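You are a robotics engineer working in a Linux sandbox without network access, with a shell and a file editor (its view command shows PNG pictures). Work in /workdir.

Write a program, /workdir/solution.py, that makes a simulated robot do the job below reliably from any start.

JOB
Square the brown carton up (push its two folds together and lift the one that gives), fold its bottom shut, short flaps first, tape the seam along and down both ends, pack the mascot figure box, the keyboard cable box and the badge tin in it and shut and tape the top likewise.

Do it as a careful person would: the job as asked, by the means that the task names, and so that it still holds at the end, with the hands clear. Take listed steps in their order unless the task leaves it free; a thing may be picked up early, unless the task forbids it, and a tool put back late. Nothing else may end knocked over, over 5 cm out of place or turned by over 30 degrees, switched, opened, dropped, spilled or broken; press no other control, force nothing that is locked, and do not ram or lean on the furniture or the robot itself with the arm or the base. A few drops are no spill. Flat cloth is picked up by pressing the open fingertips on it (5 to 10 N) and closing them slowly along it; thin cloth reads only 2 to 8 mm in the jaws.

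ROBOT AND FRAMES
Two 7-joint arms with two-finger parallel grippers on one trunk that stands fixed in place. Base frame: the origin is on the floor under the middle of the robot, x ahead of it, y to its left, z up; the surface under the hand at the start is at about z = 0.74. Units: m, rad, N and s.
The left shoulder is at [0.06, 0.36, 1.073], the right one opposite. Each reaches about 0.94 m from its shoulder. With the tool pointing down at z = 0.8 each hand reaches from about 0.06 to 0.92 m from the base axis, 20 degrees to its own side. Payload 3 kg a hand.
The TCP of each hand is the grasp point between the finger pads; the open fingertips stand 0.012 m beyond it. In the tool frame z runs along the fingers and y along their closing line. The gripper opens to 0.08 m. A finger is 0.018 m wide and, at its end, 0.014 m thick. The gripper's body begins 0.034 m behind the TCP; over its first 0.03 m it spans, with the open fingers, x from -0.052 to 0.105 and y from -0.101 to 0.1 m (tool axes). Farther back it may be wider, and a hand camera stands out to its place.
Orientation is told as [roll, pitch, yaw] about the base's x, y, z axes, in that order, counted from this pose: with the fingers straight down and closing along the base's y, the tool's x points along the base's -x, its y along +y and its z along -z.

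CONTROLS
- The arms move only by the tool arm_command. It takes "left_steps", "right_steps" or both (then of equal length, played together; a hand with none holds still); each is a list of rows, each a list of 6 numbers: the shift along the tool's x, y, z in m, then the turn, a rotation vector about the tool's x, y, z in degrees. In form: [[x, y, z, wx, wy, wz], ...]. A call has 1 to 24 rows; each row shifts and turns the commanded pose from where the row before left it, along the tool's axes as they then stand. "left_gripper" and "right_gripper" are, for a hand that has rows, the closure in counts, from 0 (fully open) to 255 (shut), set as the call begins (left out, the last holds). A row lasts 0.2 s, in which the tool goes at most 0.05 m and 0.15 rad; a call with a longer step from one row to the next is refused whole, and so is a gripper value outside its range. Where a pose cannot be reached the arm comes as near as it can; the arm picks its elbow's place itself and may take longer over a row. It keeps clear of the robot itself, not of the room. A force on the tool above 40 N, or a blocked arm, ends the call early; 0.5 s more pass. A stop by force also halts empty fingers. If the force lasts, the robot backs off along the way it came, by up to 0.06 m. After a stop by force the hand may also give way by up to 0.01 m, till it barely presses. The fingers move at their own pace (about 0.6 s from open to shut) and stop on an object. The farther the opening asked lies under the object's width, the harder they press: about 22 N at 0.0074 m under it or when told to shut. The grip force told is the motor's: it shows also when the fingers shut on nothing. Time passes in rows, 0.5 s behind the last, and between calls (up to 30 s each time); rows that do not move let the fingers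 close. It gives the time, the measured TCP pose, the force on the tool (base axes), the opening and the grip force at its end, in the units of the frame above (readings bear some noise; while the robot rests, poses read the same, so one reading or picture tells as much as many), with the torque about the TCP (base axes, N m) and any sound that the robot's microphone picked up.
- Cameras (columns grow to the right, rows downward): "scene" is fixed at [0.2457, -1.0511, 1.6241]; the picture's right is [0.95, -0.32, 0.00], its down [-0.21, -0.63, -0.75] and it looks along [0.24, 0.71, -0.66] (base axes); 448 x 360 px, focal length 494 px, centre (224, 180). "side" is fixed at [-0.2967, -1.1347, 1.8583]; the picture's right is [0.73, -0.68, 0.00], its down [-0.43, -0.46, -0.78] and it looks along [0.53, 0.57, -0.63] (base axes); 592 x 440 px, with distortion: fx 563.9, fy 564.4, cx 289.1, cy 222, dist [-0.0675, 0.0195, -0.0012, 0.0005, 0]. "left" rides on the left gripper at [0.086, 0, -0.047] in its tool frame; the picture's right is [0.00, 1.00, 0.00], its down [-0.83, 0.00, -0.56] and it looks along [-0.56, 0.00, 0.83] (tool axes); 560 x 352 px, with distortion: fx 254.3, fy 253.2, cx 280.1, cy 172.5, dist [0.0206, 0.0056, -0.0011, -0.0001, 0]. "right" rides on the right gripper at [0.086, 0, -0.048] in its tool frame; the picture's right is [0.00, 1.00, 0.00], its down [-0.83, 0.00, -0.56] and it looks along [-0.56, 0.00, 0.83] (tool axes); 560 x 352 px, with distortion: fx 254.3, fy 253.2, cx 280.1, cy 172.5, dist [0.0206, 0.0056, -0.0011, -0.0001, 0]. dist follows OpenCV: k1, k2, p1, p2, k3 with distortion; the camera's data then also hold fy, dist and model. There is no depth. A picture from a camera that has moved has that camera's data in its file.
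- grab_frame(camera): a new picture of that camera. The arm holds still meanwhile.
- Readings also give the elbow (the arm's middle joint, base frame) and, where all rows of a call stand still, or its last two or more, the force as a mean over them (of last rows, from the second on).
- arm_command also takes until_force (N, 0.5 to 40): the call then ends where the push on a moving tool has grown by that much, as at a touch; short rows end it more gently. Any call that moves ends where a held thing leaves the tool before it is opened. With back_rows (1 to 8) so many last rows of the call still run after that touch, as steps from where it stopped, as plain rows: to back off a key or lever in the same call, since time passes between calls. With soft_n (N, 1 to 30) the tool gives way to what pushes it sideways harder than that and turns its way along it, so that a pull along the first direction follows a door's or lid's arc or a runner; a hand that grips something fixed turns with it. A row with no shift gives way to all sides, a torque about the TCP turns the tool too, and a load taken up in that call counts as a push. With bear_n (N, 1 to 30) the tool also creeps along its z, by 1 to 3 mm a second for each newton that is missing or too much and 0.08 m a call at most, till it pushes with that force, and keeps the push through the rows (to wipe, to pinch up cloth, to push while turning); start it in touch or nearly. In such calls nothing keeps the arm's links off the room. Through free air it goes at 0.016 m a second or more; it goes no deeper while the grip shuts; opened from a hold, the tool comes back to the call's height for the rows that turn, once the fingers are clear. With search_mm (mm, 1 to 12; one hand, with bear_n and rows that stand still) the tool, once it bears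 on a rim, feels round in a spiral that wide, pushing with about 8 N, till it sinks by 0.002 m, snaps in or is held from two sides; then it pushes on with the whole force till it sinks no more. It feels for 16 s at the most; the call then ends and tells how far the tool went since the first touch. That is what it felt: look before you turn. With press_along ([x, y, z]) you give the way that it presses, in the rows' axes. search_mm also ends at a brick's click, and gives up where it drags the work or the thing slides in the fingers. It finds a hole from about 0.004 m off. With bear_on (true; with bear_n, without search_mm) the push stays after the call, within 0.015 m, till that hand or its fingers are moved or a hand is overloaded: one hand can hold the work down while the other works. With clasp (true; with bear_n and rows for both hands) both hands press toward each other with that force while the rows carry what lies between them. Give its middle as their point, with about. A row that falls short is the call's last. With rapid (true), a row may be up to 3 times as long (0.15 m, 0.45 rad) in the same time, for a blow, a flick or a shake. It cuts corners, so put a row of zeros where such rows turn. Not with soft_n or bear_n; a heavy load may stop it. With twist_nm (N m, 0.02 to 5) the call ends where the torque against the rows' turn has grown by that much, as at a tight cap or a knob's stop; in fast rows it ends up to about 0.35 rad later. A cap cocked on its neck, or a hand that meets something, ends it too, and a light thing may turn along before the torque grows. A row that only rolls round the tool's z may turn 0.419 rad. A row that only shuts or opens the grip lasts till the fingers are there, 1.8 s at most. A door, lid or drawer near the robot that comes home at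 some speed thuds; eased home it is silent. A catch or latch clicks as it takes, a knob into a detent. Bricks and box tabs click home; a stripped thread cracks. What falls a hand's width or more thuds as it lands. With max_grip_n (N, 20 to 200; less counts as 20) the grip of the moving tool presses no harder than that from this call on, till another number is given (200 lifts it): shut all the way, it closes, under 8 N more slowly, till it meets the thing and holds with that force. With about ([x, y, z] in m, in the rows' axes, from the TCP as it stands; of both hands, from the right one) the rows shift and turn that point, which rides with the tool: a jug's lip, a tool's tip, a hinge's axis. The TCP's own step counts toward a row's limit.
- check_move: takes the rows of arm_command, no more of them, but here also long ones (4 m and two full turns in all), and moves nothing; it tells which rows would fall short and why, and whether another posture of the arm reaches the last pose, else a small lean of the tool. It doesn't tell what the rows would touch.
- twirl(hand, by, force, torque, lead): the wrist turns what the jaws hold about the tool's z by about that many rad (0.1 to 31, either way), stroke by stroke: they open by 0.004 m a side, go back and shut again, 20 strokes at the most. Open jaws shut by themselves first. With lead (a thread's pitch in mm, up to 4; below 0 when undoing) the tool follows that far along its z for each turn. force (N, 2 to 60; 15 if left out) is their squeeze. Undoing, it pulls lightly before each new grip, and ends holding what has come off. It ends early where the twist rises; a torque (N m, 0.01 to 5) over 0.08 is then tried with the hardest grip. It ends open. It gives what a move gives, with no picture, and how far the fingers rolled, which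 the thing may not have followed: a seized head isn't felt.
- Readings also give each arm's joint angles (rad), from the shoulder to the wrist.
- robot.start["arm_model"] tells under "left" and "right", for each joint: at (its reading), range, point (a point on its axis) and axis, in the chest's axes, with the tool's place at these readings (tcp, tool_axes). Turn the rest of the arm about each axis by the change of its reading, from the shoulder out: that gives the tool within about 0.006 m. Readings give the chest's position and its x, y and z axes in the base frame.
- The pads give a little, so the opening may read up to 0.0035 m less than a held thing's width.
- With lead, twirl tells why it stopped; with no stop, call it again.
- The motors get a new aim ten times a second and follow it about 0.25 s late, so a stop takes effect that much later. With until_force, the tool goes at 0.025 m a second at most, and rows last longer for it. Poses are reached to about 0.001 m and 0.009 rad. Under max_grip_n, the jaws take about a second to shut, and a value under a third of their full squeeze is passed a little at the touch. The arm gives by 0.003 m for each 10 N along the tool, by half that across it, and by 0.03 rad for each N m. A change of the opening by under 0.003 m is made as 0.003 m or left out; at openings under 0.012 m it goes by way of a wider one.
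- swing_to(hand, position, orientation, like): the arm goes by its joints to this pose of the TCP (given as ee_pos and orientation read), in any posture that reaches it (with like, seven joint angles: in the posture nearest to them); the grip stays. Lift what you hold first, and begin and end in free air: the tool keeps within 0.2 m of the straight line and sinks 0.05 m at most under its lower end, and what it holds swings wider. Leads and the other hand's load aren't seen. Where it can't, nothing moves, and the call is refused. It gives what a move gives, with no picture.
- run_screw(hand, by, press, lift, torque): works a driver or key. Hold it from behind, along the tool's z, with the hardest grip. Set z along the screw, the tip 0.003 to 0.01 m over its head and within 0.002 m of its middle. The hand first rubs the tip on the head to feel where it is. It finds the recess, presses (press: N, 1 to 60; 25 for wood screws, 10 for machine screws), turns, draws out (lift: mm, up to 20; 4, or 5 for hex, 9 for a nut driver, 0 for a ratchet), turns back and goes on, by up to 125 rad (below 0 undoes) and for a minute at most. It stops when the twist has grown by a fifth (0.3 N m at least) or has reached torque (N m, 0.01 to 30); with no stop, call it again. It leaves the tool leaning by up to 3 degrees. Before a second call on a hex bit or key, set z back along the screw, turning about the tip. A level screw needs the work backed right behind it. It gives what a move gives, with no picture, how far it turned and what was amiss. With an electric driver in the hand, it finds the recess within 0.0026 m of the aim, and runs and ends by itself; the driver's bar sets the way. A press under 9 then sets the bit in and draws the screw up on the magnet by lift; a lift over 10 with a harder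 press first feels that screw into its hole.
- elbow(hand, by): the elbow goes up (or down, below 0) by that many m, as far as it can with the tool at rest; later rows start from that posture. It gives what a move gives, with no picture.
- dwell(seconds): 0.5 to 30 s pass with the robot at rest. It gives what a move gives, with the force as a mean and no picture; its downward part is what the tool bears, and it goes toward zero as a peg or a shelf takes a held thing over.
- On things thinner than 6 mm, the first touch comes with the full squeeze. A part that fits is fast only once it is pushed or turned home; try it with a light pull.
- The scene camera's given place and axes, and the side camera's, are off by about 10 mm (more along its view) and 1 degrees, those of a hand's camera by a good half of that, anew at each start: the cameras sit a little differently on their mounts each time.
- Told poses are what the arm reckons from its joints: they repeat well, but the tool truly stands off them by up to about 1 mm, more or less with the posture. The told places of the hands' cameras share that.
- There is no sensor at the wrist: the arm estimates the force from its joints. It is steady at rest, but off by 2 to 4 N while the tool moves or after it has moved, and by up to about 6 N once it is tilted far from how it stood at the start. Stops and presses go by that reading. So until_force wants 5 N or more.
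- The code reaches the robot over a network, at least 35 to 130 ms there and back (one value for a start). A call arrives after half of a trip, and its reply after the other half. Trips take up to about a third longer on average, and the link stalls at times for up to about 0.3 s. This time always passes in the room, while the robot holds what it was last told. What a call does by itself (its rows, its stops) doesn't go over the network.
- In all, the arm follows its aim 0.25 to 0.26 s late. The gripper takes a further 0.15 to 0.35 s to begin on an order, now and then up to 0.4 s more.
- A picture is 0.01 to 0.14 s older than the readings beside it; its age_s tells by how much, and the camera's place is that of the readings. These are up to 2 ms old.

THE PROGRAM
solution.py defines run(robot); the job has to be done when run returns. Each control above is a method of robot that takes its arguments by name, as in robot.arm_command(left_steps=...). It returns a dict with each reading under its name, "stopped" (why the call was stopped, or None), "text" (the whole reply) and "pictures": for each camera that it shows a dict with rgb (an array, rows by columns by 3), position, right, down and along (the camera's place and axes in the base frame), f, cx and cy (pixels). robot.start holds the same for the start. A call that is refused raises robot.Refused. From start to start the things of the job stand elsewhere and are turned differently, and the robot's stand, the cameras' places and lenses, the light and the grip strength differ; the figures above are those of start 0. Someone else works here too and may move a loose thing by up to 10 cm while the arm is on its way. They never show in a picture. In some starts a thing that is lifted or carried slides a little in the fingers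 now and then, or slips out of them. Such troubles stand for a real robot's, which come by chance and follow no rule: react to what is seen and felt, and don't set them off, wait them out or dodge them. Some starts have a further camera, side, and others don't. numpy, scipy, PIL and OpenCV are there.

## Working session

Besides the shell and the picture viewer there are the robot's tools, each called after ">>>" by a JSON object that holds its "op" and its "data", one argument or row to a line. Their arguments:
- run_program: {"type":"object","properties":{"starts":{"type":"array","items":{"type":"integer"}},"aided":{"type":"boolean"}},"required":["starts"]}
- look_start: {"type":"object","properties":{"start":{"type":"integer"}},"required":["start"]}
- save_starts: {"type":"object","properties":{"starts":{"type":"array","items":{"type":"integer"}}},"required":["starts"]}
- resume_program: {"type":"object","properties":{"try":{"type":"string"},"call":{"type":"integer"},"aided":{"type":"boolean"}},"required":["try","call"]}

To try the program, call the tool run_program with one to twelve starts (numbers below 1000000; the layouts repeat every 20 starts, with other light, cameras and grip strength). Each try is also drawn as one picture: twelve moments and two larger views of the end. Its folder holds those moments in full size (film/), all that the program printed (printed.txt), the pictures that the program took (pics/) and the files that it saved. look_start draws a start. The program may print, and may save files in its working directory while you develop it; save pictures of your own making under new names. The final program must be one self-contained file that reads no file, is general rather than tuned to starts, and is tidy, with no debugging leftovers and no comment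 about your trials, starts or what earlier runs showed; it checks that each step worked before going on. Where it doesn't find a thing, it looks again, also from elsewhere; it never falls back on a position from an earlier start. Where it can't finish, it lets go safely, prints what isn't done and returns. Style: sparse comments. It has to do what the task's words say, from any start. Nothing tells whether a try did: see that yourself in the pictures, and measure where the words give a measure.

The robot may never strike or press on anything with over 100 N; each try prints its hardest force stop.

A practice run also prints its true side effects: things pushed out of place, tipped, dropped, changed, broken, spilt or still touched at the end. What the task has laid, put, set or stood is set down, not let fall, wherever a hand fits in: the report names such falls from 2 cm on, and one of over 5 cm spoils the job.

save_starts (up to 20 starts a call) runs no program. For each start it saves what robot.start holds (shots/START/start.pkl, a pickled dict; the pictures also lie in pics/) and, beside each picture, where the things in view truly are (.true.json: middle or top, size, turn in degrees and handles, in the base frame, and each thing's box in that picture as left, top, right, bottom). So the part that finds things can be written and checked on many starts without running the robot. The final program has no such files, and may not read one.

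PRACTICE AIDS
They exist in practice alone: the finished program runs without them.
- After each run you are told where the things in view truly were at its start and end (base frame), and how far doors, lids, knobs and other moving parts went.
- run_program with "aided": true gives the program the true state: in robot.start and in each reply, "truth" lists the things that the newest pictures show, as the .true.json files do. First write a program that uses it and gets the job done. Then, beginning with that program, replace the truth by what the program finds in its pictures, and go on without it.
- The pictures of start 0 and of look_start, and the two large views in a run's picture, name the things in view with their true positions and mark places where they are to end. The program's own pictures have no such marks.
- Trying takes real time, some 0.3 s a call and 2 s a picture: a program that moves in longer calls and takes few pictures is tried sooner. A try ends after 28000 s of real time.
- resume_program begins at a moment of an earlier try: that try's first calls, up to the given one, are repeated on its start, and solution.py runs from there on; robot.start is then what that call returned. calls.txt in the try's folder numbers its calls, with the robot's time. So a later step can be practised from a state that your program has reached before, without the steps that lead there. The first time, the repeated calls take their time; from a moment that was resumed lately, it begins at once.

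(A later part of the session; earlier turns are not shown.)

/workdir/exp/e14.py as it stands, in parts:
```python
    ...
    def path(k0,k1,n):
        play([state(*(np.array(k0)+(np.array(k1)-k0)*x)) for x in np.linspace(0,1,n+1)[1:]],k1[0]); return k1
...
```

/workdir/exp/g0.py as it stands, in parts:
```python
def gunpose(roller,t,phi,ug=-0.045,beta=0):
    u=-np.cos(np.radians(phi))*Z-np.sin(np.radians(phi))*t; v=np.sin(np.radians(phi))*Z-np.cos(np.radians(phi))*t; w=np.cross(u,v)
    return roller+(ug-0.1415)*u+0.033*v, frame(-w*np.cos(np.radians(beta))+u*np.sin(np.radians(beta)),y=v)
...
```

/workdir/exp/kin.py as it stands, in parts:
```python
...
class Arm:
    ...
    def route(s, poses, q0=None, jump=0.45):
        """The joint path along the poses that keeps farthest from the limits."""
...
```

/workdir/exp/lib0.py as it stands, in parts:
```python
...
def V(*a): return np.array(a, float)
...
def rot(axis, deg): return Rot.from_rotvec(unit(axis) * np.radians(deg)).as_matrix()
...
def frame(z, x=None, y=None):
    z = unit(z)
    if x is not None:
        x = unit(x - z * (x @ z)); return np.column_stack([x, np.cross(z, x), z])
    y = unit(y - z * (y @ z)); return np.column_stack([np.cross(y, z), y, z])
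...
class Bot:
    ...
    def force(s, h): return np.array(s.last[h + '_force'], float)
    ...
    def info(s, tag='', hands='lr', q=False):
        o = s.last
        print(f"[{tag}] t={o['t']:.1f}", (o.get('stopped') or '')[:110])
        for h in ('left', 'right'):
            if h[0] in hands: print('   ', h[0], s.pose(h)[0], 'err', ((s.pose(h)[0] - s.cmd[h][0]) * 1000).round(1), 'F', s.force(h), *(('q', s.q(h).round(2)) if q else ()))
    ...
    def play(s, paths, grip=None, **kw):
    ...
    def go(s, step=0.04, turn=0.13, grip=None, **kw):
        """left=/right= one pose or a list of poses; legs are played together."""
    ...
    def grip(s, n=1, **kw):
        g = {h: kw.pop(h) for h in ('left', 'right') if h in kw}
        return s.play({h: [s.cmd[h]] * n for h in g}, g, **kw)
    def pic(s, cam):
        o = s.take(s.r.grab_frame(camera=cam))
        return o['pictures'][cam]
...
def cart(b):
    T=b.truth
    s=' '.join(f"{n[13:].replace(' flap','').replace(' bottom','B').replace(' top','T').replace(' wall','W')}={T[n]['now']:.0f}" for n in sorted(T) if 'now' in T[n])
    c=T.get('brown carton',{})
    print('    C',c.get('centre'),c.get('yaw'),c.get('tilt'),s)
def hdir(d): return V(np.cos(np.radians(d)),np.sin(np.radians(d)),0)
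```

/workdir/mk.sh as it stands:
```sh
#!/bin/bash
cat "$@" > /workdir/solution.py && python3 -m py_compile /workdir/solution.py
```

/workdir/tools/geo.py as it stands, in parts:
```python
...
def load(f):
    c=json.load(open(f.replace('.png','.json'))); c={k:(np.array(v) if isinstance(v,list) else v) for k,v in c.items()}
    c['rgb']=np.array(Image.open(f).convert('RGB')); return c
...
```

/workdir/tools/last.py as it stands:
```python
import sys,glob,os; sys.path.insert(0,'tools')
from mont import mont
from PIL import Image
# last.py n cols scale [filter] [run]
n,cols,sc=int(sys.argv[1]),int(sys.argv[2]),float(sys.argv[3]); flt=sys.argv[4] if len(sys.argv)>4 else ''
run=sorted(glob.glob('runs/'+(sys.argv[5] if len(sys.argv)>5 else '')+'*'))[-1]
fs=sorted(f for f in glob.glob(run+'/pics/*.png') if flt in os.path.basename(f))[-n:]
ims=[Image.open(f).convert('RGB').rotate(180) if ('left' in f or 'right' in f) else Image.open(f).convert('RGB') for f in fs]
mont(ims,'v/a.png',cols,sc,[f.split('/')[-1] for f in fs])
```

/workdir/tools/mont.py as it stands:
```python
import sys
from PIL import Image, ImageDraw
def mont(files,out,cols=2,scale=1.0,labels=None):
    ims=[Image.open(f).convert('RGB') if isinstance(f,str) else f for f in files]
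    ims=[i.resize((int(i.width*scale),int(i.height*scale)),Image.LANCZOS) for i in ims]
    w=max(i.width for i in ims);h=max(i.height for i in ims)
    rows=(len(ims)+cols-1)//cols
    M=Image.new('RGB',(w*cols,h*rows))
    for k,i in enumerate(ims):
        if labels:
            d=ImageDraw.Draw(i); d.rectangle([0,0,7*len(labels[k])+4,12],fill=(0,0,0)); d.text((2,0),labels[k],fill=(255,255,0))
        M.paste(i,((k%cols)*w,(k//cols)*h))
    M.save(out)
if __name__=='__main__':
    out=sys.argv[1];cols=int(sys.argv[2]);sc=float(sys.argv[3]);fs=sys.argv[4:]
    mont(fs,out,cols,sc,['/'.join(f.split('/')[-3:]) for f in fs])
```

```bash
cd /workdir; cat tools/reach2.py | head -40; cat > tools/base.py <<'E'
import pickle,sys
exec(open('/workdir/exp/lib0.py').read()); exec(open('/workdir/exp/kin.py').read()); exec(open('/workdir/exp/g0.py').read())
ST=pickle.load(open('/workdir/shots/8/start.pkl','rb')); AR=Arm(ST,'right'); AL=Arm(ST,'left')
FL=np.diag([-1.,-1,1])
def gpath(C,t,top,n=3):
    K=[(-.117,-.045,-50),(-.117,0,-45),(-.105,.012,-30),(0,.012,10),(.105,.012,45),(.117,0,52),(.117,-.045,55),(.117,-.045,38)]
    K=np.array(K); out=[]
    for a,b in zip(K,K[1:]):
        for x in np.linspace(0,1,n,endpoint=False):
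            s,h,phi=a+(b-a)*x; out.append((V(C[0],C[1],0.74+top+h)+s*t,phi))
    return out
E
cat > tools/reach4.py <<'E'
exec(open('tools/base.py').read())
for beta,flip in ((0,0),(0,1),(25,0),(25,1),(-20,0),(-20,1)):
  print('beta',beta,'flip',flip)
  for C in ((.36,-.2),(.42,-.2),(.48,-.2),(.36,-.1),(.42,-.1),(.48,-.1)):
    o=[]
    for psi in (195,210,225,240,255,270,290):
        m=[]
        for top in (.18,.108):
            P=[gunpose(r,hdir(psi),phi,beta=beta) for r,phi in gpath(C,hdir(psi),top)]
            if flip: P=[(p,R@FL) for p,R in P]
            m.append(AR.route(P)[0])
        o.append(f'{psi}:{min(m):5.2f}')
    print(C,' '.join(o))
E
time python3 tools/reach4.py
```

```text
import sys; sys.path.insert(0,'tools')
from reach import *
rng=np.random.default_rng(0)
def dense(P):
    out=[]
    for (r0,f0),(r1,f1) in zip(P,P[1:]):
        n=max(1,int(max(np.linalg.norm(r1-r0)/.06,abs(f1-f0)/15)))
        out+=[(r0+(r1-r0)*k/n,f0+(f1-f0)*k/n) for k in range(n)]
    return out+[P[-1]]
def best(poses,n=14):
    B=(-9,None,None)
    for s in range(n):
        q=rng.uniform(A.lo+.2,A.hi-.2); q[3]=2.3; q[1]=rng.uniform(-.5,1.2); q[0]=rng.uniform(-1.5,1.5)
        q,e=A.ik(*poses[0],q,80)
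        if e>.002: continue
        worst=9;Q=[]
        for p,R in poses:
            q,e=A.ik(p,R,q,25); m=A.margin(q).min() if e<.002 else -e
            worst=min(worst,m); Q.append(q)
            if worst<B[0]: break
        if worst>B[0]: B=(worst,Q[0],Q[-1])
    return B
if __name__=='__main__':
  print(A.fk(A.at)[0],st['right_ee_pos'])
  for cx,cy in((.40,-.15),(.55,-.15)):
    for psi in (60,90,120,150,180):
      for beta in (0,):
        w,q0,q1=best([gunpose(r,hdir(psi),phi,beta=beta) for r,phi in dense(path(V(cx,cy,.74),hdir(psi),.14))])
        print(cx,cy,psi,beta,round(w,2),None if q0 is None else (q0.round(1),q1.round(1)))
beta 0 flip 0
(0.36, -0.2) 195:-0.43 210: 0.20 225: 0.41 240: 0.50 255: 0.57 270: 0.65 290: 0.55
(0.42, -0.2) 195: 0.10 210: 0.31 225: 0.30 240: 0.30 255: 0.37 270: 0.53 290: 0.46
(0.48, -0.2) 195: 0.21 210: 0.10 225:-1.00 240:-1.00 255:-1.00 270:-1.00 290: 0.31
(0.36, -0.1) 195:-0.48 210: 0.06 225: 0.31 240: 0.27 255: 0.27 270: 0.35 290: 0.53
(0.42, -0.1) 195:-0.43 210: 0.21 225: 0.12 240:-1.00 255:-1.00 270:-1.00 290:-1.00
(0.48, -0.1) 195:-0.33 210:-1.00 225:-1.00 240:-1.00 255:-1.00 270:-1.00 290:-1.00
beta 0 flip 1
(0.36, -0.2) 195:-0.43 210: 0.03 225: 0.29 240: 0.54 255: 0.50 270: 0.42 290: 0.29
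(0.42, -0.2) 195:-0.43 210: 0.16 225: 0.43 240: 0.47 255: 0.47 270: 0.39 290: 0.18
(0.48, -0.2) 195: 0.03 210: 0.28 225:-1.00 240:-1.00 255:-1.00 270:-1.00 290:-0.38
(0.36, -0.1) 195:-0.48 210:-0.43 225: 0.12 240: 0.40 255: 0.46 270: 0.44 290: 0.37
(0.42, -0.1) 195:-0.43 210: 0.02 225: 0.29 240:-1.00 255:-1.00 270:-1.00 290:-1.00
(0.48, -0.1) 195:-0.29 210:-1.00 225:-1.00 240:-1.00 255:-1.00 270:-1.00 290:-1.00
beta 25 flip 0
(0.36, -0.2) 195:-0.48 210: 0.06 225: 0.30 240: 0.51 255: 0.64 270: 0.73 290: 0.82
(0.42, -0.2) 195:-0.43 210: 0.18 225:-1.00 240:-1.00 255:-1.00 270: 0.47 290: 0.72
(0.48, -0.2) 195:-1.00 210:-1.00 225:-1.00 240:-1.00 255:-1.00 270:-1.00 290: 0.54
(0.36, -0.1) 195:-0.52 210:-0.48 225: 0.15 240:-1.00 255:-1.00 270:-1.00 290: 0.50
(0.42, -0.1) 195:-0.48 210:-1.00 225:-1.00 240:-1.00 255:-1.00 270:-1.00 290:-1.00
(0.48, -0.1) 195:-1.00 210:-1.00 225:-1.00 240:-1.00 255:-1.00 270:-1.00 290:-1.00
beta 25 flip 1
(0.36, -0.2) 195:-0.48 210:-0.43 225: 0.14 240: 0.40 255: 0.50 270: 0.45 290: 0.34
(0.42, -0.2) 195:-0.43 210:-0.29 225:-1.00 240:-1.00 255:-1.00 270: 0.43 290: 0.28
(0.48, -0.2) 195:-1.00 210:-1.00 225:-1.00 240:-1.00 255:-1.00 270:-1.00 290: 0.17
(0.36, -0.1) 195:-0.52 210:-0.48 225:-0.33 240:-1.00 255:-1.00 270:-1.00 290: 0.42
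(0.42, -0.1) 195:-0.48 210:-1.00 225:-1.00 240:-1.00 255:-1.00 270:-1.00 290:-1.00
(0.48, -0.1) 195:-1.00 210:-1.00 225:-1.00 240:-1.00 255:-1.00 270:-1.00 290:-1.00
beta -20 flip 0
(0.36, -0.2) 195: 0.06 210: 0.27 225: 0.43 240: 0.45 255: 0.50 270: 0.44 290: 0.34
(0.42, -0.2) 195: 0.22 210: 0.39 225: 0.35 240: 0.33 255: 0.35 270: 0.34 290: 0.22
(0.48, -0.2) 195: 0.36 210: 0.25 225: 0.18 240: 0.15 255: 0.15 270: 0.20 290: 0.06
(0.36, -0.1) 195:-0.43 210: 0.20 225: 0.39 240: 0.35 255: 0.33 270: 0.35 290: 0.31
(0.42, -0.1) 195: 0.09 210: 0.36 225: 0.28 240: 0.20 255: 0.18 270: 0.18 290: 0.16
(0.48, -0.1) 195: 0.25 210: 0.23 225: 0.05 240:-1.00 255:-1.00 270:-1.00 290:-1.00
beta -20 flip 1
(0.36, -0.2) 195:-0.43 210: 0.13 225: 0.37 240: 0.51 255: 0.47 270: 0.37 290: 0.13
(0.42, -0.2) 195: 0.04 210: 0.28 225: 0.52 240: 0.50 255: 0.44 270: 0.28 290:-0.19
(0.48, -0.2) 195: 0.19 210: 0.44 225: 0.39 240: 0.33 255: 0.31 270: 0.16 290:-0.43
(0.36, -0.1) 195:-0.43 210: 0.02 225: 0.25 240: 0.51 255: 0.50 270: 0.45 290: 0.24
(0.42, -0.1) 195:-0.29 210: 0.17 225: 0.42 240: 0.42 255: 0.36 270: 0.35 290: 0.08
(0.48, -0.1) 195: 0.12 210: 0.34 225: 0.16 240:-1.00 255:-1.00 270:-1.00 290:-1.00
real	0m58.427s
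user	0m52.499s
sys	0m0.415s
```

```bash
cd /workdir; ls runs/024_start8/pics/*.png | tail -8; python3 - <<'E'
import sys,glob; sys.path.insert(0,'tools')
from PIL import Image
from mont import mont
fs=sorted(glob.glob('runs/023_start8/pics/*side.png'))[-1:]+sorted(glob.glob('runs/024_start8/pics/*side.png'))[-3:-2]+sorted(glob.glob('runs/024_start8/pics/*scene.png'))[-1:]+['runs/022_start8/pics/060_side.png']
ims=[Image.open(f).convert('RGB') for f in fs]
ims=[ims[0].crop((130,90,350,290)).resize((660,600),Image.LANCZOS),ims[1].crop((130,90,350,290)).resize((660,600),Image.LANCZOS),ims[2].crop((80,40,360,294)).resize((660,600),Image.LANCZOS),ims[3].crop((220,140,330,240)).resize((660,600),Image.LANCZOS)]
mont(ims,'v/a.png',2,0.9,fs)
E
```

```text
runs/024_start8/pics/085_left.png
runs/024_start8/pics/087_side.png
runs/024_start8/pics/088_left.png
runs/024_start8/pics/093_side.png
runs/024_start8/pics/097_side.png
runs/024_start8/pics/098_scene.png
runs/024_start8/pics/101_side.png
runs/024_start8/pics/102_scene.png
```

View /workdir/v/a.png

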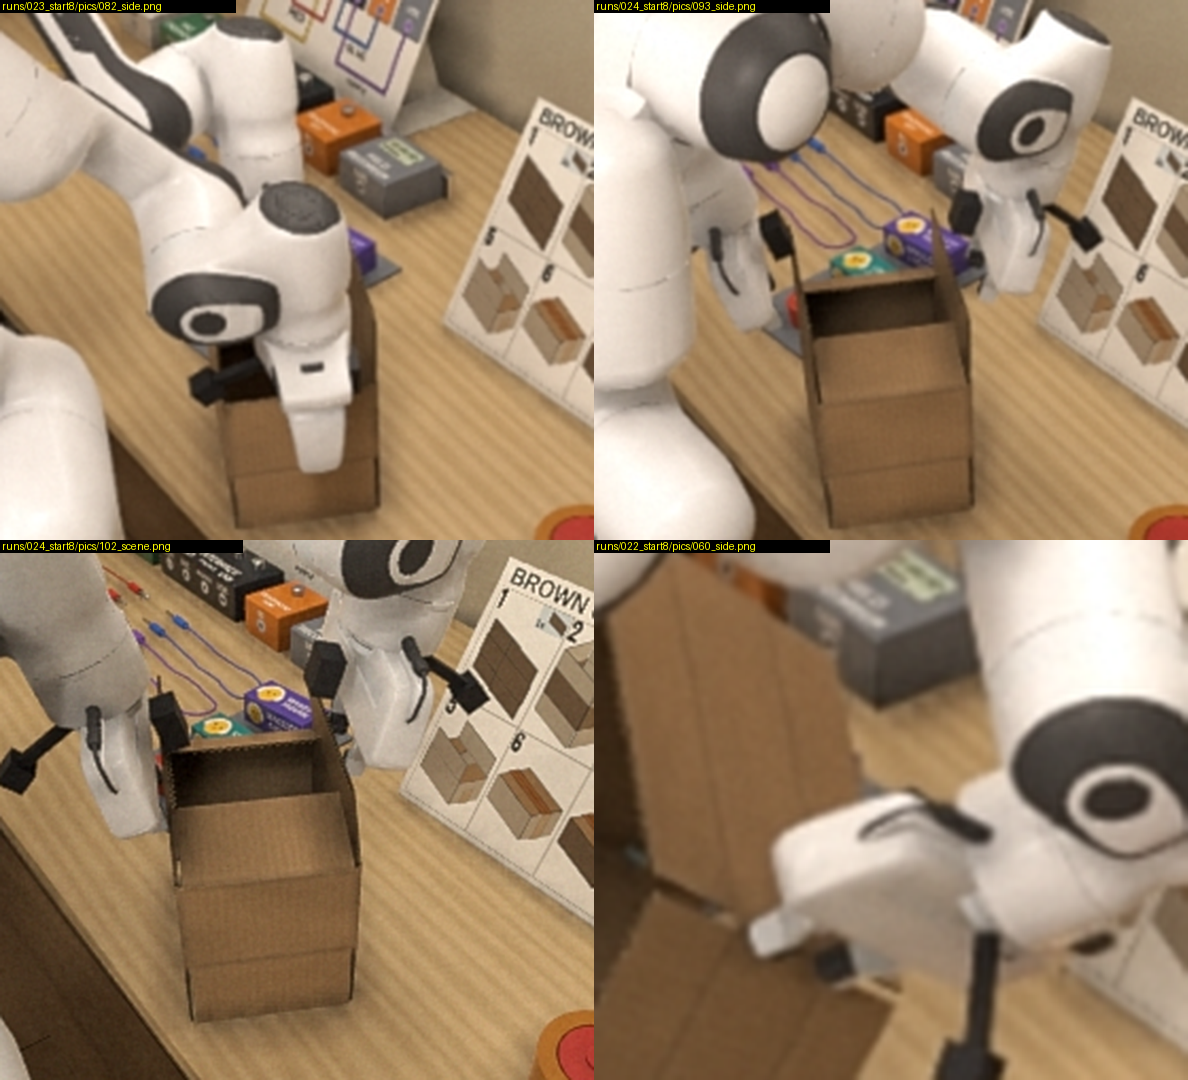

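```bash
cd /workdir
cat >> exp/g0.py <<'E'
def lean(d,tau,cam=1):
    c,s=np.cos(np.radians(tau)),np.sin(np.radians(tau))
    return frame(-(c*Z+s*d),x=cam*(c*d-s*Z))
def touch(P,m,R):
    return P-R@V(-0.009*np.clip(8*(m@R[:,0]),-1,1),0,0.012),R
def say(b,tag): print(tag,b.force('left'),b.force('right'),(b.last['stopped'] or '')[:70]); cart(b)
E
sed -n 66,70p runs/024_start8/calls.txt
cat > exp/e17.py <<'E'
def run(robot):
    b = Bot(robot)
    C=V(0.417,-0.149,0.913); e=hdir(-114); n=np.cross(Z,e)
    def flap(s,g,r,R,along=0,gap=0):
        g=np.radians(g); u=np.cos(g)*Z-s*np.sin(g)*n; m=np.sin(g)*Z+s*np.cos(g)*n
        return touch(C+s*0.0767*n+0.004*Z+along*e+r*u+(0.002+gap)*m,m,R)
    RH=lean(-n,0); RF=lean(n,40); RN=lean(-n,40,-1)
    hold=lambda h:touch(C-0.03*n+h*Z,Z,RH)
    r=flap(1,0,.055,RF,.03,.025)
    p=b.cmd['right'][0]+0.12*n+0.02*Z
    b.go(right=[(p,rot(Z,60)@RH),(r[0]+0.09*Z+0.06*e,rot(Z,150)@RH),(r[0]+0.07*Z,RF),r],left=[(None,None),(None,None),hold(.13),hold(.05)],grip={'left':0,'right':100}); b.info('q',q=True)
    b.go(left=hold(-0.002),step=0.012); say(b,'held'); b.pic('scene')
    b.play({'right':[flap(1,0,.055,RF,.03,x) for x in (.012,.004)]+[flap(1,g,.055,RF,.03) for g in range(0,39,6)]}); say(b,'36'); b.pic('scene')
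    b.go(left=[hold(.05),hold(.13)]); say(b,'left up')
    b.play({'right':[flap(1,g,.055-.015*(g-36)/54,RF,.03) for g in range(42,91,8)]}); say(b,'90')
    b.play({'right':[flap(1,90,.035,RF,.03,-.002)]}); say(b,'press'); b.pic('scene')
    l=flap(-1,0,.055,RN,0,.025); p=b.cmd['left'][0]-0.09*n-0.03*e
    b.go(left=[(p+.02*Z,RH),(p+.02*Z,rot(Z,90)@RH),(p+.02*Z,rot(Z,179)@RH),(l[0]+.06*Z,RN),l]); b.info('q',q=True); b.pic('scene')
    b.play({'left':[flap(-1,0,.055,RN,0,x) for x in (.012,.004)]+[flap(-1,g,.055,RN) for g in range(0,89,8)]}); say(b,'near'); b.pic('scene')
    d=rot(Z,25)@-n; RD=lean(d,45,-1)
    both=lambda h:touch(C+.035*e+(.006+h)*Z,Z,RD)
    b.go(left=both(.002),right=flap(1,90,.022,lean(n,45),.03),step=.01,turn=.08); b.go(left=both(-.004),step=.002); say(b,'both')
    b.go(right=(b.cmd['right'][0]+.05*n+.08*Z,None)); say(b,'alone'); b.info('q',q=True); b.pic('scene'); b.pic('side')
E
./mk.sh exp/lib0.py exp/g0.py exp/e17.py
```

```text
66 91.4 s arm_command
67 91.5 s grab_frame
68 91.7 s grab_frame
69 97.4 s arm_command
70 98.6 s arm_command
```

>>> {"op": "resume_program", "data": {
  "try": "024_start8",
  "call": 68,
  "aided": true
}}

```text
start 8: the program ran to its end; ended at 121 s after 20 calls; force stops 0; side effects: none; picture: runs/025_start8/film.png
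truly, at the start (base frame, m): mascot figure box middle [0.667, 0.139, 0.767], turned -80.0 degrees; brown carton inside top [0.367, -0.13, 0.818], turned -76.0 degrees; keyboard cable box middle [0.573, 0.13, 0.762], turned -84.0 degrees; badge tin middle [0.478, 0.12, 0.761], turned -84.0 degrees; prize board middle [0.573, 0.13, 0.743], turned -84.0 degrees; brown carton back top flap middle [0.533, -0.243, 0.751], turned to 0.0 degrees (shut 90.0, open 0.0); brown carton back wall middle [0.447, -0.264, 0.751], turned to 178.0 degrees (shut 90.0, open 0.0); brown carton left top flap middle [0.485, -0.069, 0.748], turned to 0.0 degrees (shut 90.0, open 0.0); purple lead middle [0.605, 0.345, 0.743]; brown carton front top flap middle [0.496, -0.097, 0.742], turned to 0.0 degrees (shut 90.0, open 0.0); brown carton back bottom flap middle [0.361, -0.286, 0.751], turned to 0.0 degrees (shut 90.0, open 0.0); brown carton right bottom flap middle [0.372, -0.314, 0.744], turned to -0.0 degrees (shut 90.0, open 0.0); brown carton left wall middle [0.403, -0.09, 0.748], turned to 2.0 degrees (shut 90.0, open 0.0); blue lead middle [0.684, 0.345, 0.743]; red tape gun middle [0.513, -0.494, 0.769], turned 0.0 degrees; carton leaflet middle [0.805, -0.258, 0.873], turned -87.0 degrees
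truly, at the end (base frame, m): brown carton middle [0.297, -0.09, 0.866], turned -115.0 degrees; mascot figure box middle [0.667, 0.139, 0.767], turned -80.0 degrees; brown carton inside top [0.366, -0.122, 0.911], turned -115.0 degrees; keyboard cable box middle [0.573, 0.13, 0.762], turned -84.0 degrees; badge tin middle [0.478, 0.12, 0.761], turned -84.0 degrees; brown carton back bottom flap middle [0.433, -0.159, 0.955], turned to 1.3 degrees (shut 90.0, open 0.0); brown carton front bottom flap middle [0.297, -0.09, 0.955], turned to 0.8 degrees (shut 90.0, open 0.0); brown carton left bottom flap middle [0.394, -0.058, 0.93], turned to 63.4 degrees (shut 90.0, open 0.0); brown carton back wall middle [0.434, -0.159, 0.866], turned to 92.3 degrees (shut 90.0, open 0.0); brown carton right bottom flap middle [0.337, -0.19, 0.927], turned to 68.6 degrees (shut 90.0, open 0.0); brown carton right wall middle [0.321, -0.222, 0.866], turned to 87.7 degrees (shut 90.0, open 0.0); brown carton left wall middle [0.41, -0.027, 0.866], turned to 87.7 degrees (shut 90.0, open 0.0); brown carton back top flap middle [0.434, -0.159, 0.778], turned to 0.3 degrees (shut 90.0, open 0.0); brown carton right top flap middle [0.321, -0.221, 0.782], turned to -0.0 degrees (shut 90.0, open 0.0); brown carton front top flap middle [0.298, -0.09, 0.778], turned to 1.6 degrees (shut 90.0, open 0.0); brown carton left top flap middle [0.41, -0.027, 0.782], turned to 0.0 degrees (shut 90.0, open 0.0)
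truly, parts that move: brown carton back top flap turns from 90 (shut) to 0 (open) degrees: 0 at the start, 0 to 0.4 on the way, 0.3 at the end; brown carton back wall turns from 90 (shut) to 0 (open) degrees: 178 at the start, 90.5 to 178 on the way, 92.3 at the end; brown carton left top flap turns from 90 (shut) to 0 (open) degrees: 0 at the start, 0 to 0 on the way, 0 at the end; brown carton front top flap turns from 90 (shut) to 0 (open) degrees: 0 at the start, 0 to 3.7 on the way, 1.6 at the end; brown carton back bottom flap turns from 90 (shut) to 0 (open) degrees: 0 at the start, 0 to 7.8 on the way, 1.3 at the end; brown carton right bottom flap turns from 90 (shut) to 0 (open) degrees: -0 at the start, -0 to 131.1 on the way, 68.6 at the end; brown carton left wall turns from 90 (shut) to 0 (open) degrees: 2 at the start, 2 to 89.5 on the way, 87.7 at the end; brown carton right wall turns from 90 (shut) to 0 (open) degrees: 89.5 at the start, 87.7 to 89.5 on the way, 87.7 at the end
[q] t=99.5 
    l [ 0.389  -0.1368  0.9753] err [-0.6 -0.   0.3] F [-0.8  0.3  0.6] q [ 0.03  0.45  1.03  1.99 -0.47  0.96  0.88]
    r [ 0.5133 -0.2244  0.9762] err [0.4 0.1 0.8] F [1.  0.8 1.6] q [-0.08  0.26  0.24  1.99  0.31  1.51 -2.67]
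held [-3.  -1.   2.1] [1.4 1.1 1. ] 
    C [0.348, -0.114, 0.866] -115.0 90 backB=0 backT=0 backW=91 frontB=0 frontT=0 leftB=93 leftT=0 leftW=89 rightB=93 rightT=-0 rightW=89
36 [-6.  -0.1  2.3] [6.2 0.1 1.2] 
    C [0.331, -0.106, 0.866] -114.0 86 backB=8 backT=0 backW=92 frontB=0 frontT=4 leftB=98 leftT=0 leftW=88 rightB=98 rightT=-0 rightW=88
left up [-1.8 -0.2 -1.9] [3.6 2.1 0.2] 
    C [0.321, -0.099, 0.866] -116.0 90 backB=1 backT=0 backW=92 frontB=1 frontT=2 leftB=64 leftT=0 leftW=88 rightB=69 rightT=-0 rightW=88
90 [-1.6 -1.6 -2.4] [0.8 2.5 2.7] 
    C [0.297, -0.09, 0.866] -115.0 90 backB=1 backT=0 backW=92 frontB=1 frontT=2 leftB=63 leftT=0 leftW=88 rightB=69 rightT=-0 rightW=88
press [-1.6 -1.3 -2.2] [-0.1  0.1  2.4] 
    C [0.297, -0.09, 0.866] -115.0 90 backB=1 backT=0 backW=92 frontB=1 frontT=2 leftB=63 leftT=0 leftW=88 rightB=69 rightT=-0 rightW=88
[q] t=115.7 
    l [ 0.3192 -0.0721  1.0755] err [ 10.3  28.8 100.1] F [-1.8 -0.2  0.4] q [-0.83 -1.55  1.1   2.09  1.31  1.96  2.07]
    r [ 0.4438 -0.1939  0.9324] err [ 0.2 -0.2  0.4] F [1.5 1.4 0.7] q [-0.53  0.21  0.78  2.27  0.29  1.3  -2.6 ]
near [-1.7 -1.   0.6] [1.5 1.5 0.6] 
    C [0.297, -0.09, 0.866] -115.0 90 backB=1 backT=0 backW=92 frontB=1 frontT=2 leftB=63 leftT=0 leftW=88 rightB=69 rightT=-0 rightW=88
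both [-1.9  0.1 -0.1] [ 1.   2.5 -0.7] 
    C [0.297, -0.09, 0.866] -115.0 90 backB=1 backT=0 backW=92 frontB=1 frontT=2 leftB=63 leftT=0 leftW=88 rightB=69 rightT=-0 rightW=88
alone [-2.   0.   0.2] [2.  2.1 0.3] 
    C [0.297, -0.09, 0.866] -115.0 90 backB=1 backT=0 backW=92 frontB=1 frontT=2 leftB=63 leftT=0 leftW=88 rightB=69 rightT=-0 rightW=88
[q] t=120.5 
    l [ 0.3184 -0.0685  1.0704] err [-82.2 112.5 140.6] F [-2.   0.   0.2] q [-0.81 -1.54  1.12  2.11  1.3   1.94  2.07]
    r [ 0.4864 -0.2128  1.0163] err [-16.    7.1   2.5] F [2.  2.1 0.3] q [-0.56  0.18  0.76  2.05  0.28  1.55 -2.59]
```

```bash
cd /workdir; python3 tools/last.py 6 3 1.1 scene
```

```text
(no output)
```

View /workdir/v/a.png

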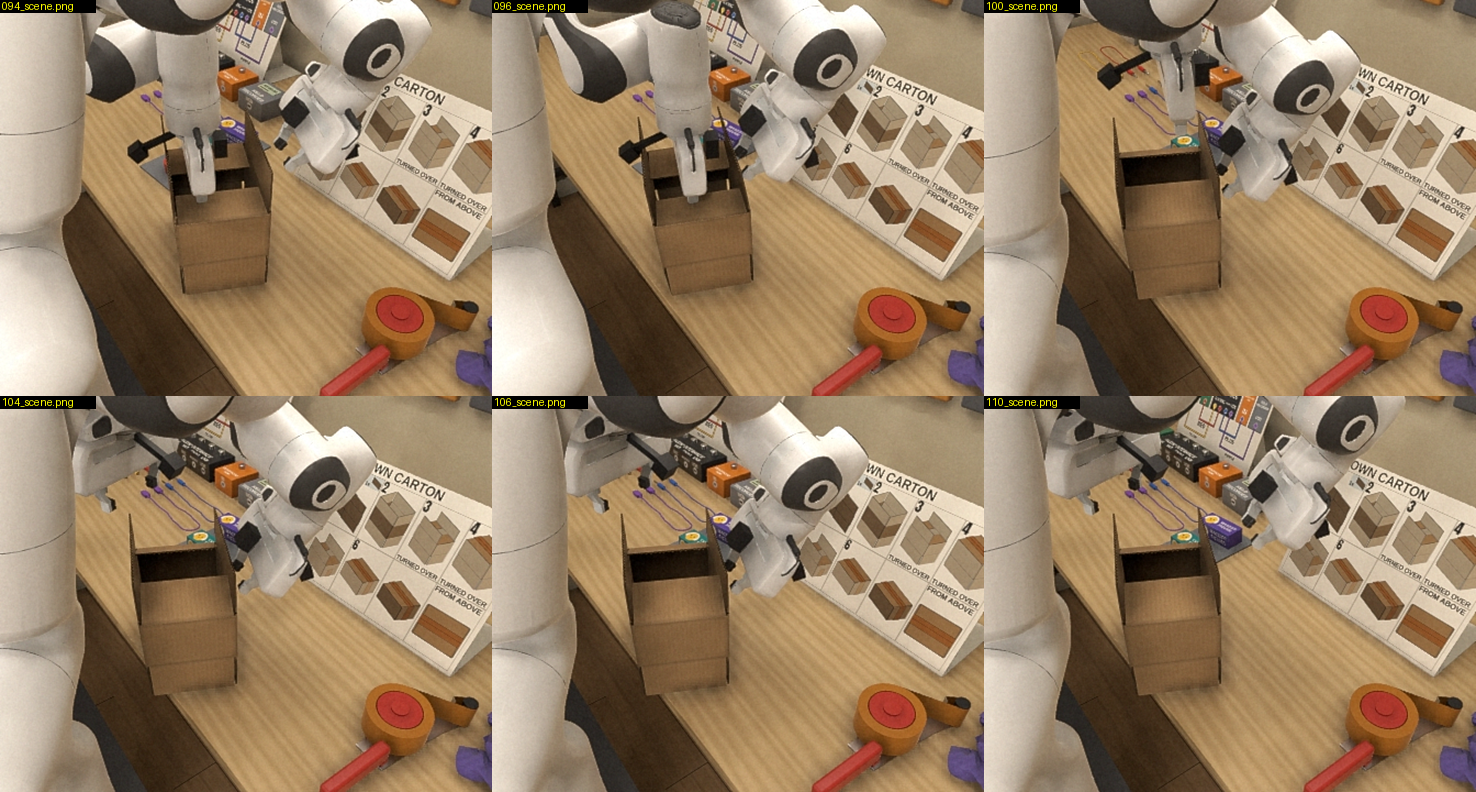

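```bash
cd /workdir
cat > exp/e17.py <<'E'
def run(robot):
    b = Bot(robot)
    C=V(0.417,-0.149,0.913); e=hdir(-114); n=np.cross(Z,e)
    def flap(s,g,r,R,along=0,gap=0):
        g=np.radians(g); u=np.cos(g)*Z-s*np.sin(g)*n; m=np.sin(g)*Z+s*np.cos(g)*n
        return touch(C+s*0.0767*n+0.004*Z+along*e+r*u+(0.002+gap)*m,m,R)
    RH=lean(-n,0); RF=lean(n,40); RN=lean(-n,40,-1)
    hold=lambda h:touch(C-0.03*n+h*Z,Z,RH)
    r=flap(1,0,.07,RF,.0,.02)
    p=b.cmd['right'][0]+0.12*n+0.02*Z
    b.go(right=[(p,rot(Z,60)@RH),(r[0]+0.09*Z+0.06*e,rot(Z,150)@RH),(r[0]+0.07*Z,RF),r],left=[(None,None),(None,None),hold(.13),hold(.05)],grip={'left':0,'right':100})
    b.go(left=hold(-0.010),step=0.012); say(b,'held')
    rr=lambda g:np.interp(g,[0,20,40,90],[.069,.056,.048,.04])
    b.play({'right':[flap(1,0,.072,RF,0,x) for x in (.012,.004)]+[flap(1,g,rr(g),RF) for g in range(0,11,2)]}); say(b,'10')
    b.play({'right':[flap(1,g,rr(g),RF) for g in range(12,23,3)]}); say(b,'21')
    b.play({'right':[flap(1,g,rr(g),RF) for g in range(24,37,4)]}); say(b,'36'); b.pic('scene')
    if b.truth['brown carton back bottom flap']['now']<25: return
    b.go(left=[hold(.05),hold(.15)]); say(b,'left up')
    b.play({'right':[flap(1,g,rr(g),RF) for g in range(42,91,8)]}); say(b,'90')
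    b.play({'right':[flap(1,90,.04,RF,0,-.003)]}); say(b,'press'); b.pic('scene')
    l=flap(-1,0,.065,RN,0,.025); p=b.cmd['left'][0]-0.09*n-0.03*e
    b.go(left=[(p,RH),(p,rot(Z,-90)@RH),(p,rot(Z,-179)@RH),(l[0]+.06*Z,RN),l]); b.info('q',q=True); b.pic('scene')
    b.play({'left':[flap(-1,0,.068,RN,0,x) for x in (.012,.004)]+[flap(-1,g,np.interp(g,[0,30,90],[.066,.055,.05]),RN) for g in range(0,89,8)]}); say(b,'near'); b.pic('scene')
    d=rot(Z,25)@-n; RD=lean(d,45,-1)
    both=lambda h:touch(C+.035*e+(.006+h)*Z,Z,RD)
    b.go(left=both(.002),right=flap(1,90,.022,lean(n,45),0,-.001),step=.01,turn=.08); b.go(left=both(-.004),step=.002); say(b,'both')
    b.go(right=(b.cmd['right'][0]+.05*n+.08*Z,None)); say(b,'alone'); b.info('q',q=True); b.pic('scene'); b.pic('side')
E
./mk.sh exp/lib0.py exp/g0.py exp/e17.py
```

```text
(no output)
```

>>> {"op": "resume_program", "data": {
  "try": "024_start8",
  "call": 68,
  "aided": true
}}

```text
start 8: the program ran to its end; ended at 107 s after 7 calls; force stops 0; side effects: prize carton left bottom is still touched; prize carton back bottom is still touched; prize carton right bottom is still touched; prize carton front bottom is still touched; picture: runs/026_start8/film.png
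truly, at the start (base frame, m): mascot figure box middle [0.667, 0.139, 0.767], turned -80.0 degrees; brown carton inside top [0.367, -0.13, 0.818], turned -76.0 degrees; keyboard cable box middle [0.573, 0.13, 0.762], turned -84.0 degrees; badge tin middle [0.478, 0.12, 0.761], turned -84.0 degrees; prize board middle [0.573, 0.13, 0.743], turned -84.0 degrees; brown carton back top flap middle [0.533, -0.243, 0.751], turned to 0.0 degrees (shut 90.0, open 0.0); brown carton back wall middle [0.447, -0.264, 0.751], turned to 178.0 degrees (shut 90.0, open 0.0); brown carton left top flap middle [0.485, -0.069, 0.748], turned to 0.0 degrees (shut 90.0, open 0.0); purple lead middle [0.605, 0.345, 0.743]; brown carton front top flap middle [0.496, -0.097, 0.742], turned to 0.0 degrees (shut 90.0, open 0.0); brown carton back bottom flap middle [0.361, -0.286, 0.751], turned to 0.0 degrees (shut 90.0, open 0.0); brown carton right bottom flap middle [0.372, -0.314, 0.744], turned to -0.0 degrees (shut 90.0, open 0.0); brown carton left wall middle [0.403, -0.09, 0.748], turned to 2.0 degrees (shut 90.0, open 0.0); blue lead middle [0.684, 0.345, 0.743]; red tape gun middle [0.513, -0.494, 0.769], turned 0.0 degrees; carton leaflet middle [0.805, -0.258, 0.873], turned -87.0 degrees
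truly, at the end (base frame, m): brown carton middle [0.335, -0.109, 0.866], turned -114.0 degrees; mascot figure box middle [0.667, 0.139, 0.767], turned -80.0 degrees; brown carton inside top [0.402, -0.14, 0.914], turned -114.0 degrees; keyboard cable box middle [0.573, 0.13, 0.762], turned -84.0 degrees; badge tin middle [0.478, 0.12, 0.761], turned -84.0 degrees; brown carton back bottom flap middle [0.462, -0.171, 0.961], turned to 10.6 degrees (shut 90.0, open 0.0); brown carton right bottom flap middle [0.374, -0.206, 0.907], turned to 103.9 degrees (shut 90.0, open 0.0); brown carton front bottom flap middle [0.333, -0.109, 0.954], turned to 3.7 degrees (shut 90.0, open 0.0); brown carton left bottom flap middle [0.43, -0.078, 0.907], turned to 103.9 degrees (shut 90.0, open 0.0); brown carton back wall middle [0.473, -0.176, 0.874], turned to 91.4 degrees (shut 90.0, open 0.0); brown carton right wall middle [0.36, -0.24, 0.87], turned to 88.6 degrees (shut 90.0, open 0.0); brown carton left wall middle [0.448, -0.046, 0.87], turned to 88.6 degrees (shut 90.0, open 0.0); brown carton front top flap middle [0.342, -0.113, 0.777], turned to 6.0 degrees (shut 90.0, open 0.0); brown carton back top flap middle [0.477, -0.178, 0.785], turned to 0.4 degrees (shut 90.0, open 0.0); brown carton right top flap middle [0.363, -0.242, 0.785], turned to -0.0 degrees (shut 90.0, open 0.0); brown carton left top flap middle [0.452, -0.047, 0.785], turned to 0.0 degrees (shut 90.0, open 0.0)
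truly, parts that move: brown carton back top flap turns from 90 (shut) to 0 (open) degrees: 0 at the start, 0 to 0.4 on the way, 0.4 at the end; brown carton back wall turns from 90 (shut) to 0 (open) degrees: 178 at the start, 90.5 to 178 on the way, 91.4 at the end; brown carton left top flap turns from 90 (shut) to 0 (open) degrees: 0 at the start, 0 to 0 on the way, 0 at the end; brown carton front top flap turns from 90 (shut) to 0 (open) degrees: 0 at the start, 0 to 6 on the way, 6 at the end; brown carton back bottom flap turns from 90 (shut) to 0 (open) degrees: 0 at the start, 0 to 10.6 on the way, 10.6 at the end; brown carton right bottom flap turns from 90 (shut) to 0 (open) degrees: -0 at the start, -0 to 131.1 on the way, 103.9 at the end; brown carton left wall turns from 90 (shut) to 0 (open) degrees: 2 at the start, 2 to 89.5 on the way, 88.6 at the end; brown carton right wall turns from 90 (shut) to 0 (open) degrees: 89.5 at the start, 88.6 to 89.5 on the way, 88.6 at the end
held [-3.   0.6  2.5] [1.7 1.5 1.5] 
    C [0.347, -0.115, 0.866] -114.0 90 backB=0 backT=0 backW=91 frontB=0 frontT=0 leftB=101 leftT=0 leftW=89 rightB=101 rightT=-0 rightW=89
10 [-4.5  0.9  2.5] [5.3 0.7 0.4] 
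    C [0.347, -0.115, 0.866] -114.0 90 backB=7 backT=0 backW=91 frontB=0 frontT=1 leftB=101 leftT=0 leftW=89 rightB=101 rightT=-0 rightW=89
21 [-6.3  1.1  2. ] [ 5.7 -0.9  0.3] 
    C [0.343, -0.113, 0.866] -114.0 88 backB=10 backT=0 backW=91 frontB=0 frontT=1 leftB=103 leftT=0 leftW=89 rightB=103 rightT=-0 rightW=89
36 [-7.5  1.7  2.8] [ 7.7 -0.5  2.9] 
    C [0.335, -0.11, 0.866] -114.0 87 backB=11 backT=0 backW=91 frontB=4 frontT=6 leftB=104 leftT=0 leftW=89 rightB=104 rightT=-0 rightW=89
```

```bash
cd /workdir
cat > exp/e17.py <<'E'
def run(robot):
    b = Bot(robot)
    C=V(0.417,-0.149,0.913); e=hdir(-114); n=np.cross(Z,e)
    def flap(s,g,r,R,along=0,gap=0):
        g=np.radians(g); u=np.cos(g)*Z-s*np.sin(g)*n; m=np.sin(g)*Z+s*np.cos(g)*n
        return touch(C+s*0.0767*n+0.004*Z+along*e+r*u+(0.002+gap)*m,m,R)
    def pinch(g,back=0):
        K=rot(e,-g); H=C-0.0767*n+0.004*Z
        return H+K@(0.062*Z-(0.093+back)*e),K@lean(-e,72)
    R0_=lean(-n,0); RH=lean(n,0); RF=lean(n,40)
    hold=lambda h:touch(C+0.03*n+0.003*e+h*Z,Z,RH)
    p=b.cmd['right'][0]+0.02*Z
    b.go(right=[(p,rot(Z,90)@R0_),(hold(.14)[0]+.05*e,rot(Z,179)@R0_),hold(.13),hold(.05)],left=[(pinch(0,.05)[0]+.09*Z,lean(-e,20)),pinch(0,.06),pinch(0,.04)],grip={'left':130,'right':0}); b.info('q',q=True)
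    b.go(right=hold(-0.004),left=pinch(0),step=0.012); say(b,'held')
    b.grip(4,left=255); print(b.last['left_width'],b.last['left_grasp_force'])
    b.play({'left':[pinch(g) for g in range(3,37,3)]}); say(b,'36'); b.pic('scene'); print(b.last['left_width'],b.last['left_wrist_torque'])
    if b.truth['brown carton front bottom flap']['now']<25: return
    b.go(right=[hold(.05),hold(.13)]); say(b,'right up')
    b.play({'left':[pinch(g) for g in range(42,67,6)]}); say(b,'66'); b.info('q',q=True)
    b.play({'left':[pinch(g) for g in range(60,35,-6)]}); b.grip(3,left=130); b.go(left=pinch(36,.05),step=.02); say(b,'free'); b.pic('scene')
    d=rot(Z,25)@-n; RD=lean(d,45,-1)
    both=lambda x,h:touch(C+.035*e+x*n+(.006+h)*Z,Z,RD)
    r=flap(1,0,.065,RF,0,.025)
    b.go(left=[(pinch(36,.06)[0]+.08*Z,lean(-e,30)),both(-.09,.12),both(-.075,.065)],right=[(r[0]+.09*Z,None),(r[0]+.07*Z,RF),r],grip={'left':0,'right':100}); b.info('q',q=True); b.pic('scene')
    b.play({'left':[both(np.interp(h,[0,.03,.065],[-.04,-.05,-.075]),h) for h in np.linspace(.06,-.004,10)]}); say(b,'near')
    b.play({'right':[flap(1,0,.065,RF,0,x) for x in (.012,.004)]+[flap(1,g,np.interp(g,[0,30,90],[.065,.052,.03]),RF) for g in range(0,91,6)]+[flap(1,90,.028,RF,0,-.002)]}); say(b,'far'); b.pic('scene')
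    b.go(left=[both(-.04,.002),both(0,.002)],step=.01); b.go(left=both(0,-.004),step=.002); say(b,'both')
    b.go(right=(b.cmd['right'][0]+.05*n+.08*Z,None)); say(b,'alone'); b.info('q',q=True); b.pic('scene'); b.pic('side')
E
./mk.sh exp/lib0.py exp/g0.py exp/e17.py; python3 - <<'E'
exec(open('/workdir/tools/base.py').read())
C=V(0.417,-0.149,0.913); e=hdir(-114); n=np.cross(Z,e)
def pinch(g,back=0):
    K=rot(e,-g); H=C-0.0767*n+0.004*Z
    return H+K@(0.062*Z-(0.093+back)*e),K@lean(-e,72)
print((pinch(60)[0]-C)@n)
m,q=AL.route([pinch(g) for g in range(0,70,10)]); print(m,q[[0,-1]].round(2))
d=rot(Z,25)@-n; RD=lean(d,45,-1); print(d@e,d@n)
m,q=AL.route([touch(C+.035*e+x*n,Z,RD) for x in (-.08,-.04,0)]); print(m,q[[0,-1]].round(2))
E
```

```text
-0.023006424965364775
0.6135512639020118 [[-1.41 -0.33  1.91  2.41  1.64  1.51 -2.5 ]
 [-1.73 -0.89  2.04  2.02  1.79  2.17 -1.47]]
0.42261826174069944 -0.90630778703665
0.8434176702159439 [[ 0.04  0.88  1.39  2.19 -1.73  1.51 -0.9 ]
 [ 0.1   0.88  1.25  2.   -1.76  1.4  -1.02]]
```

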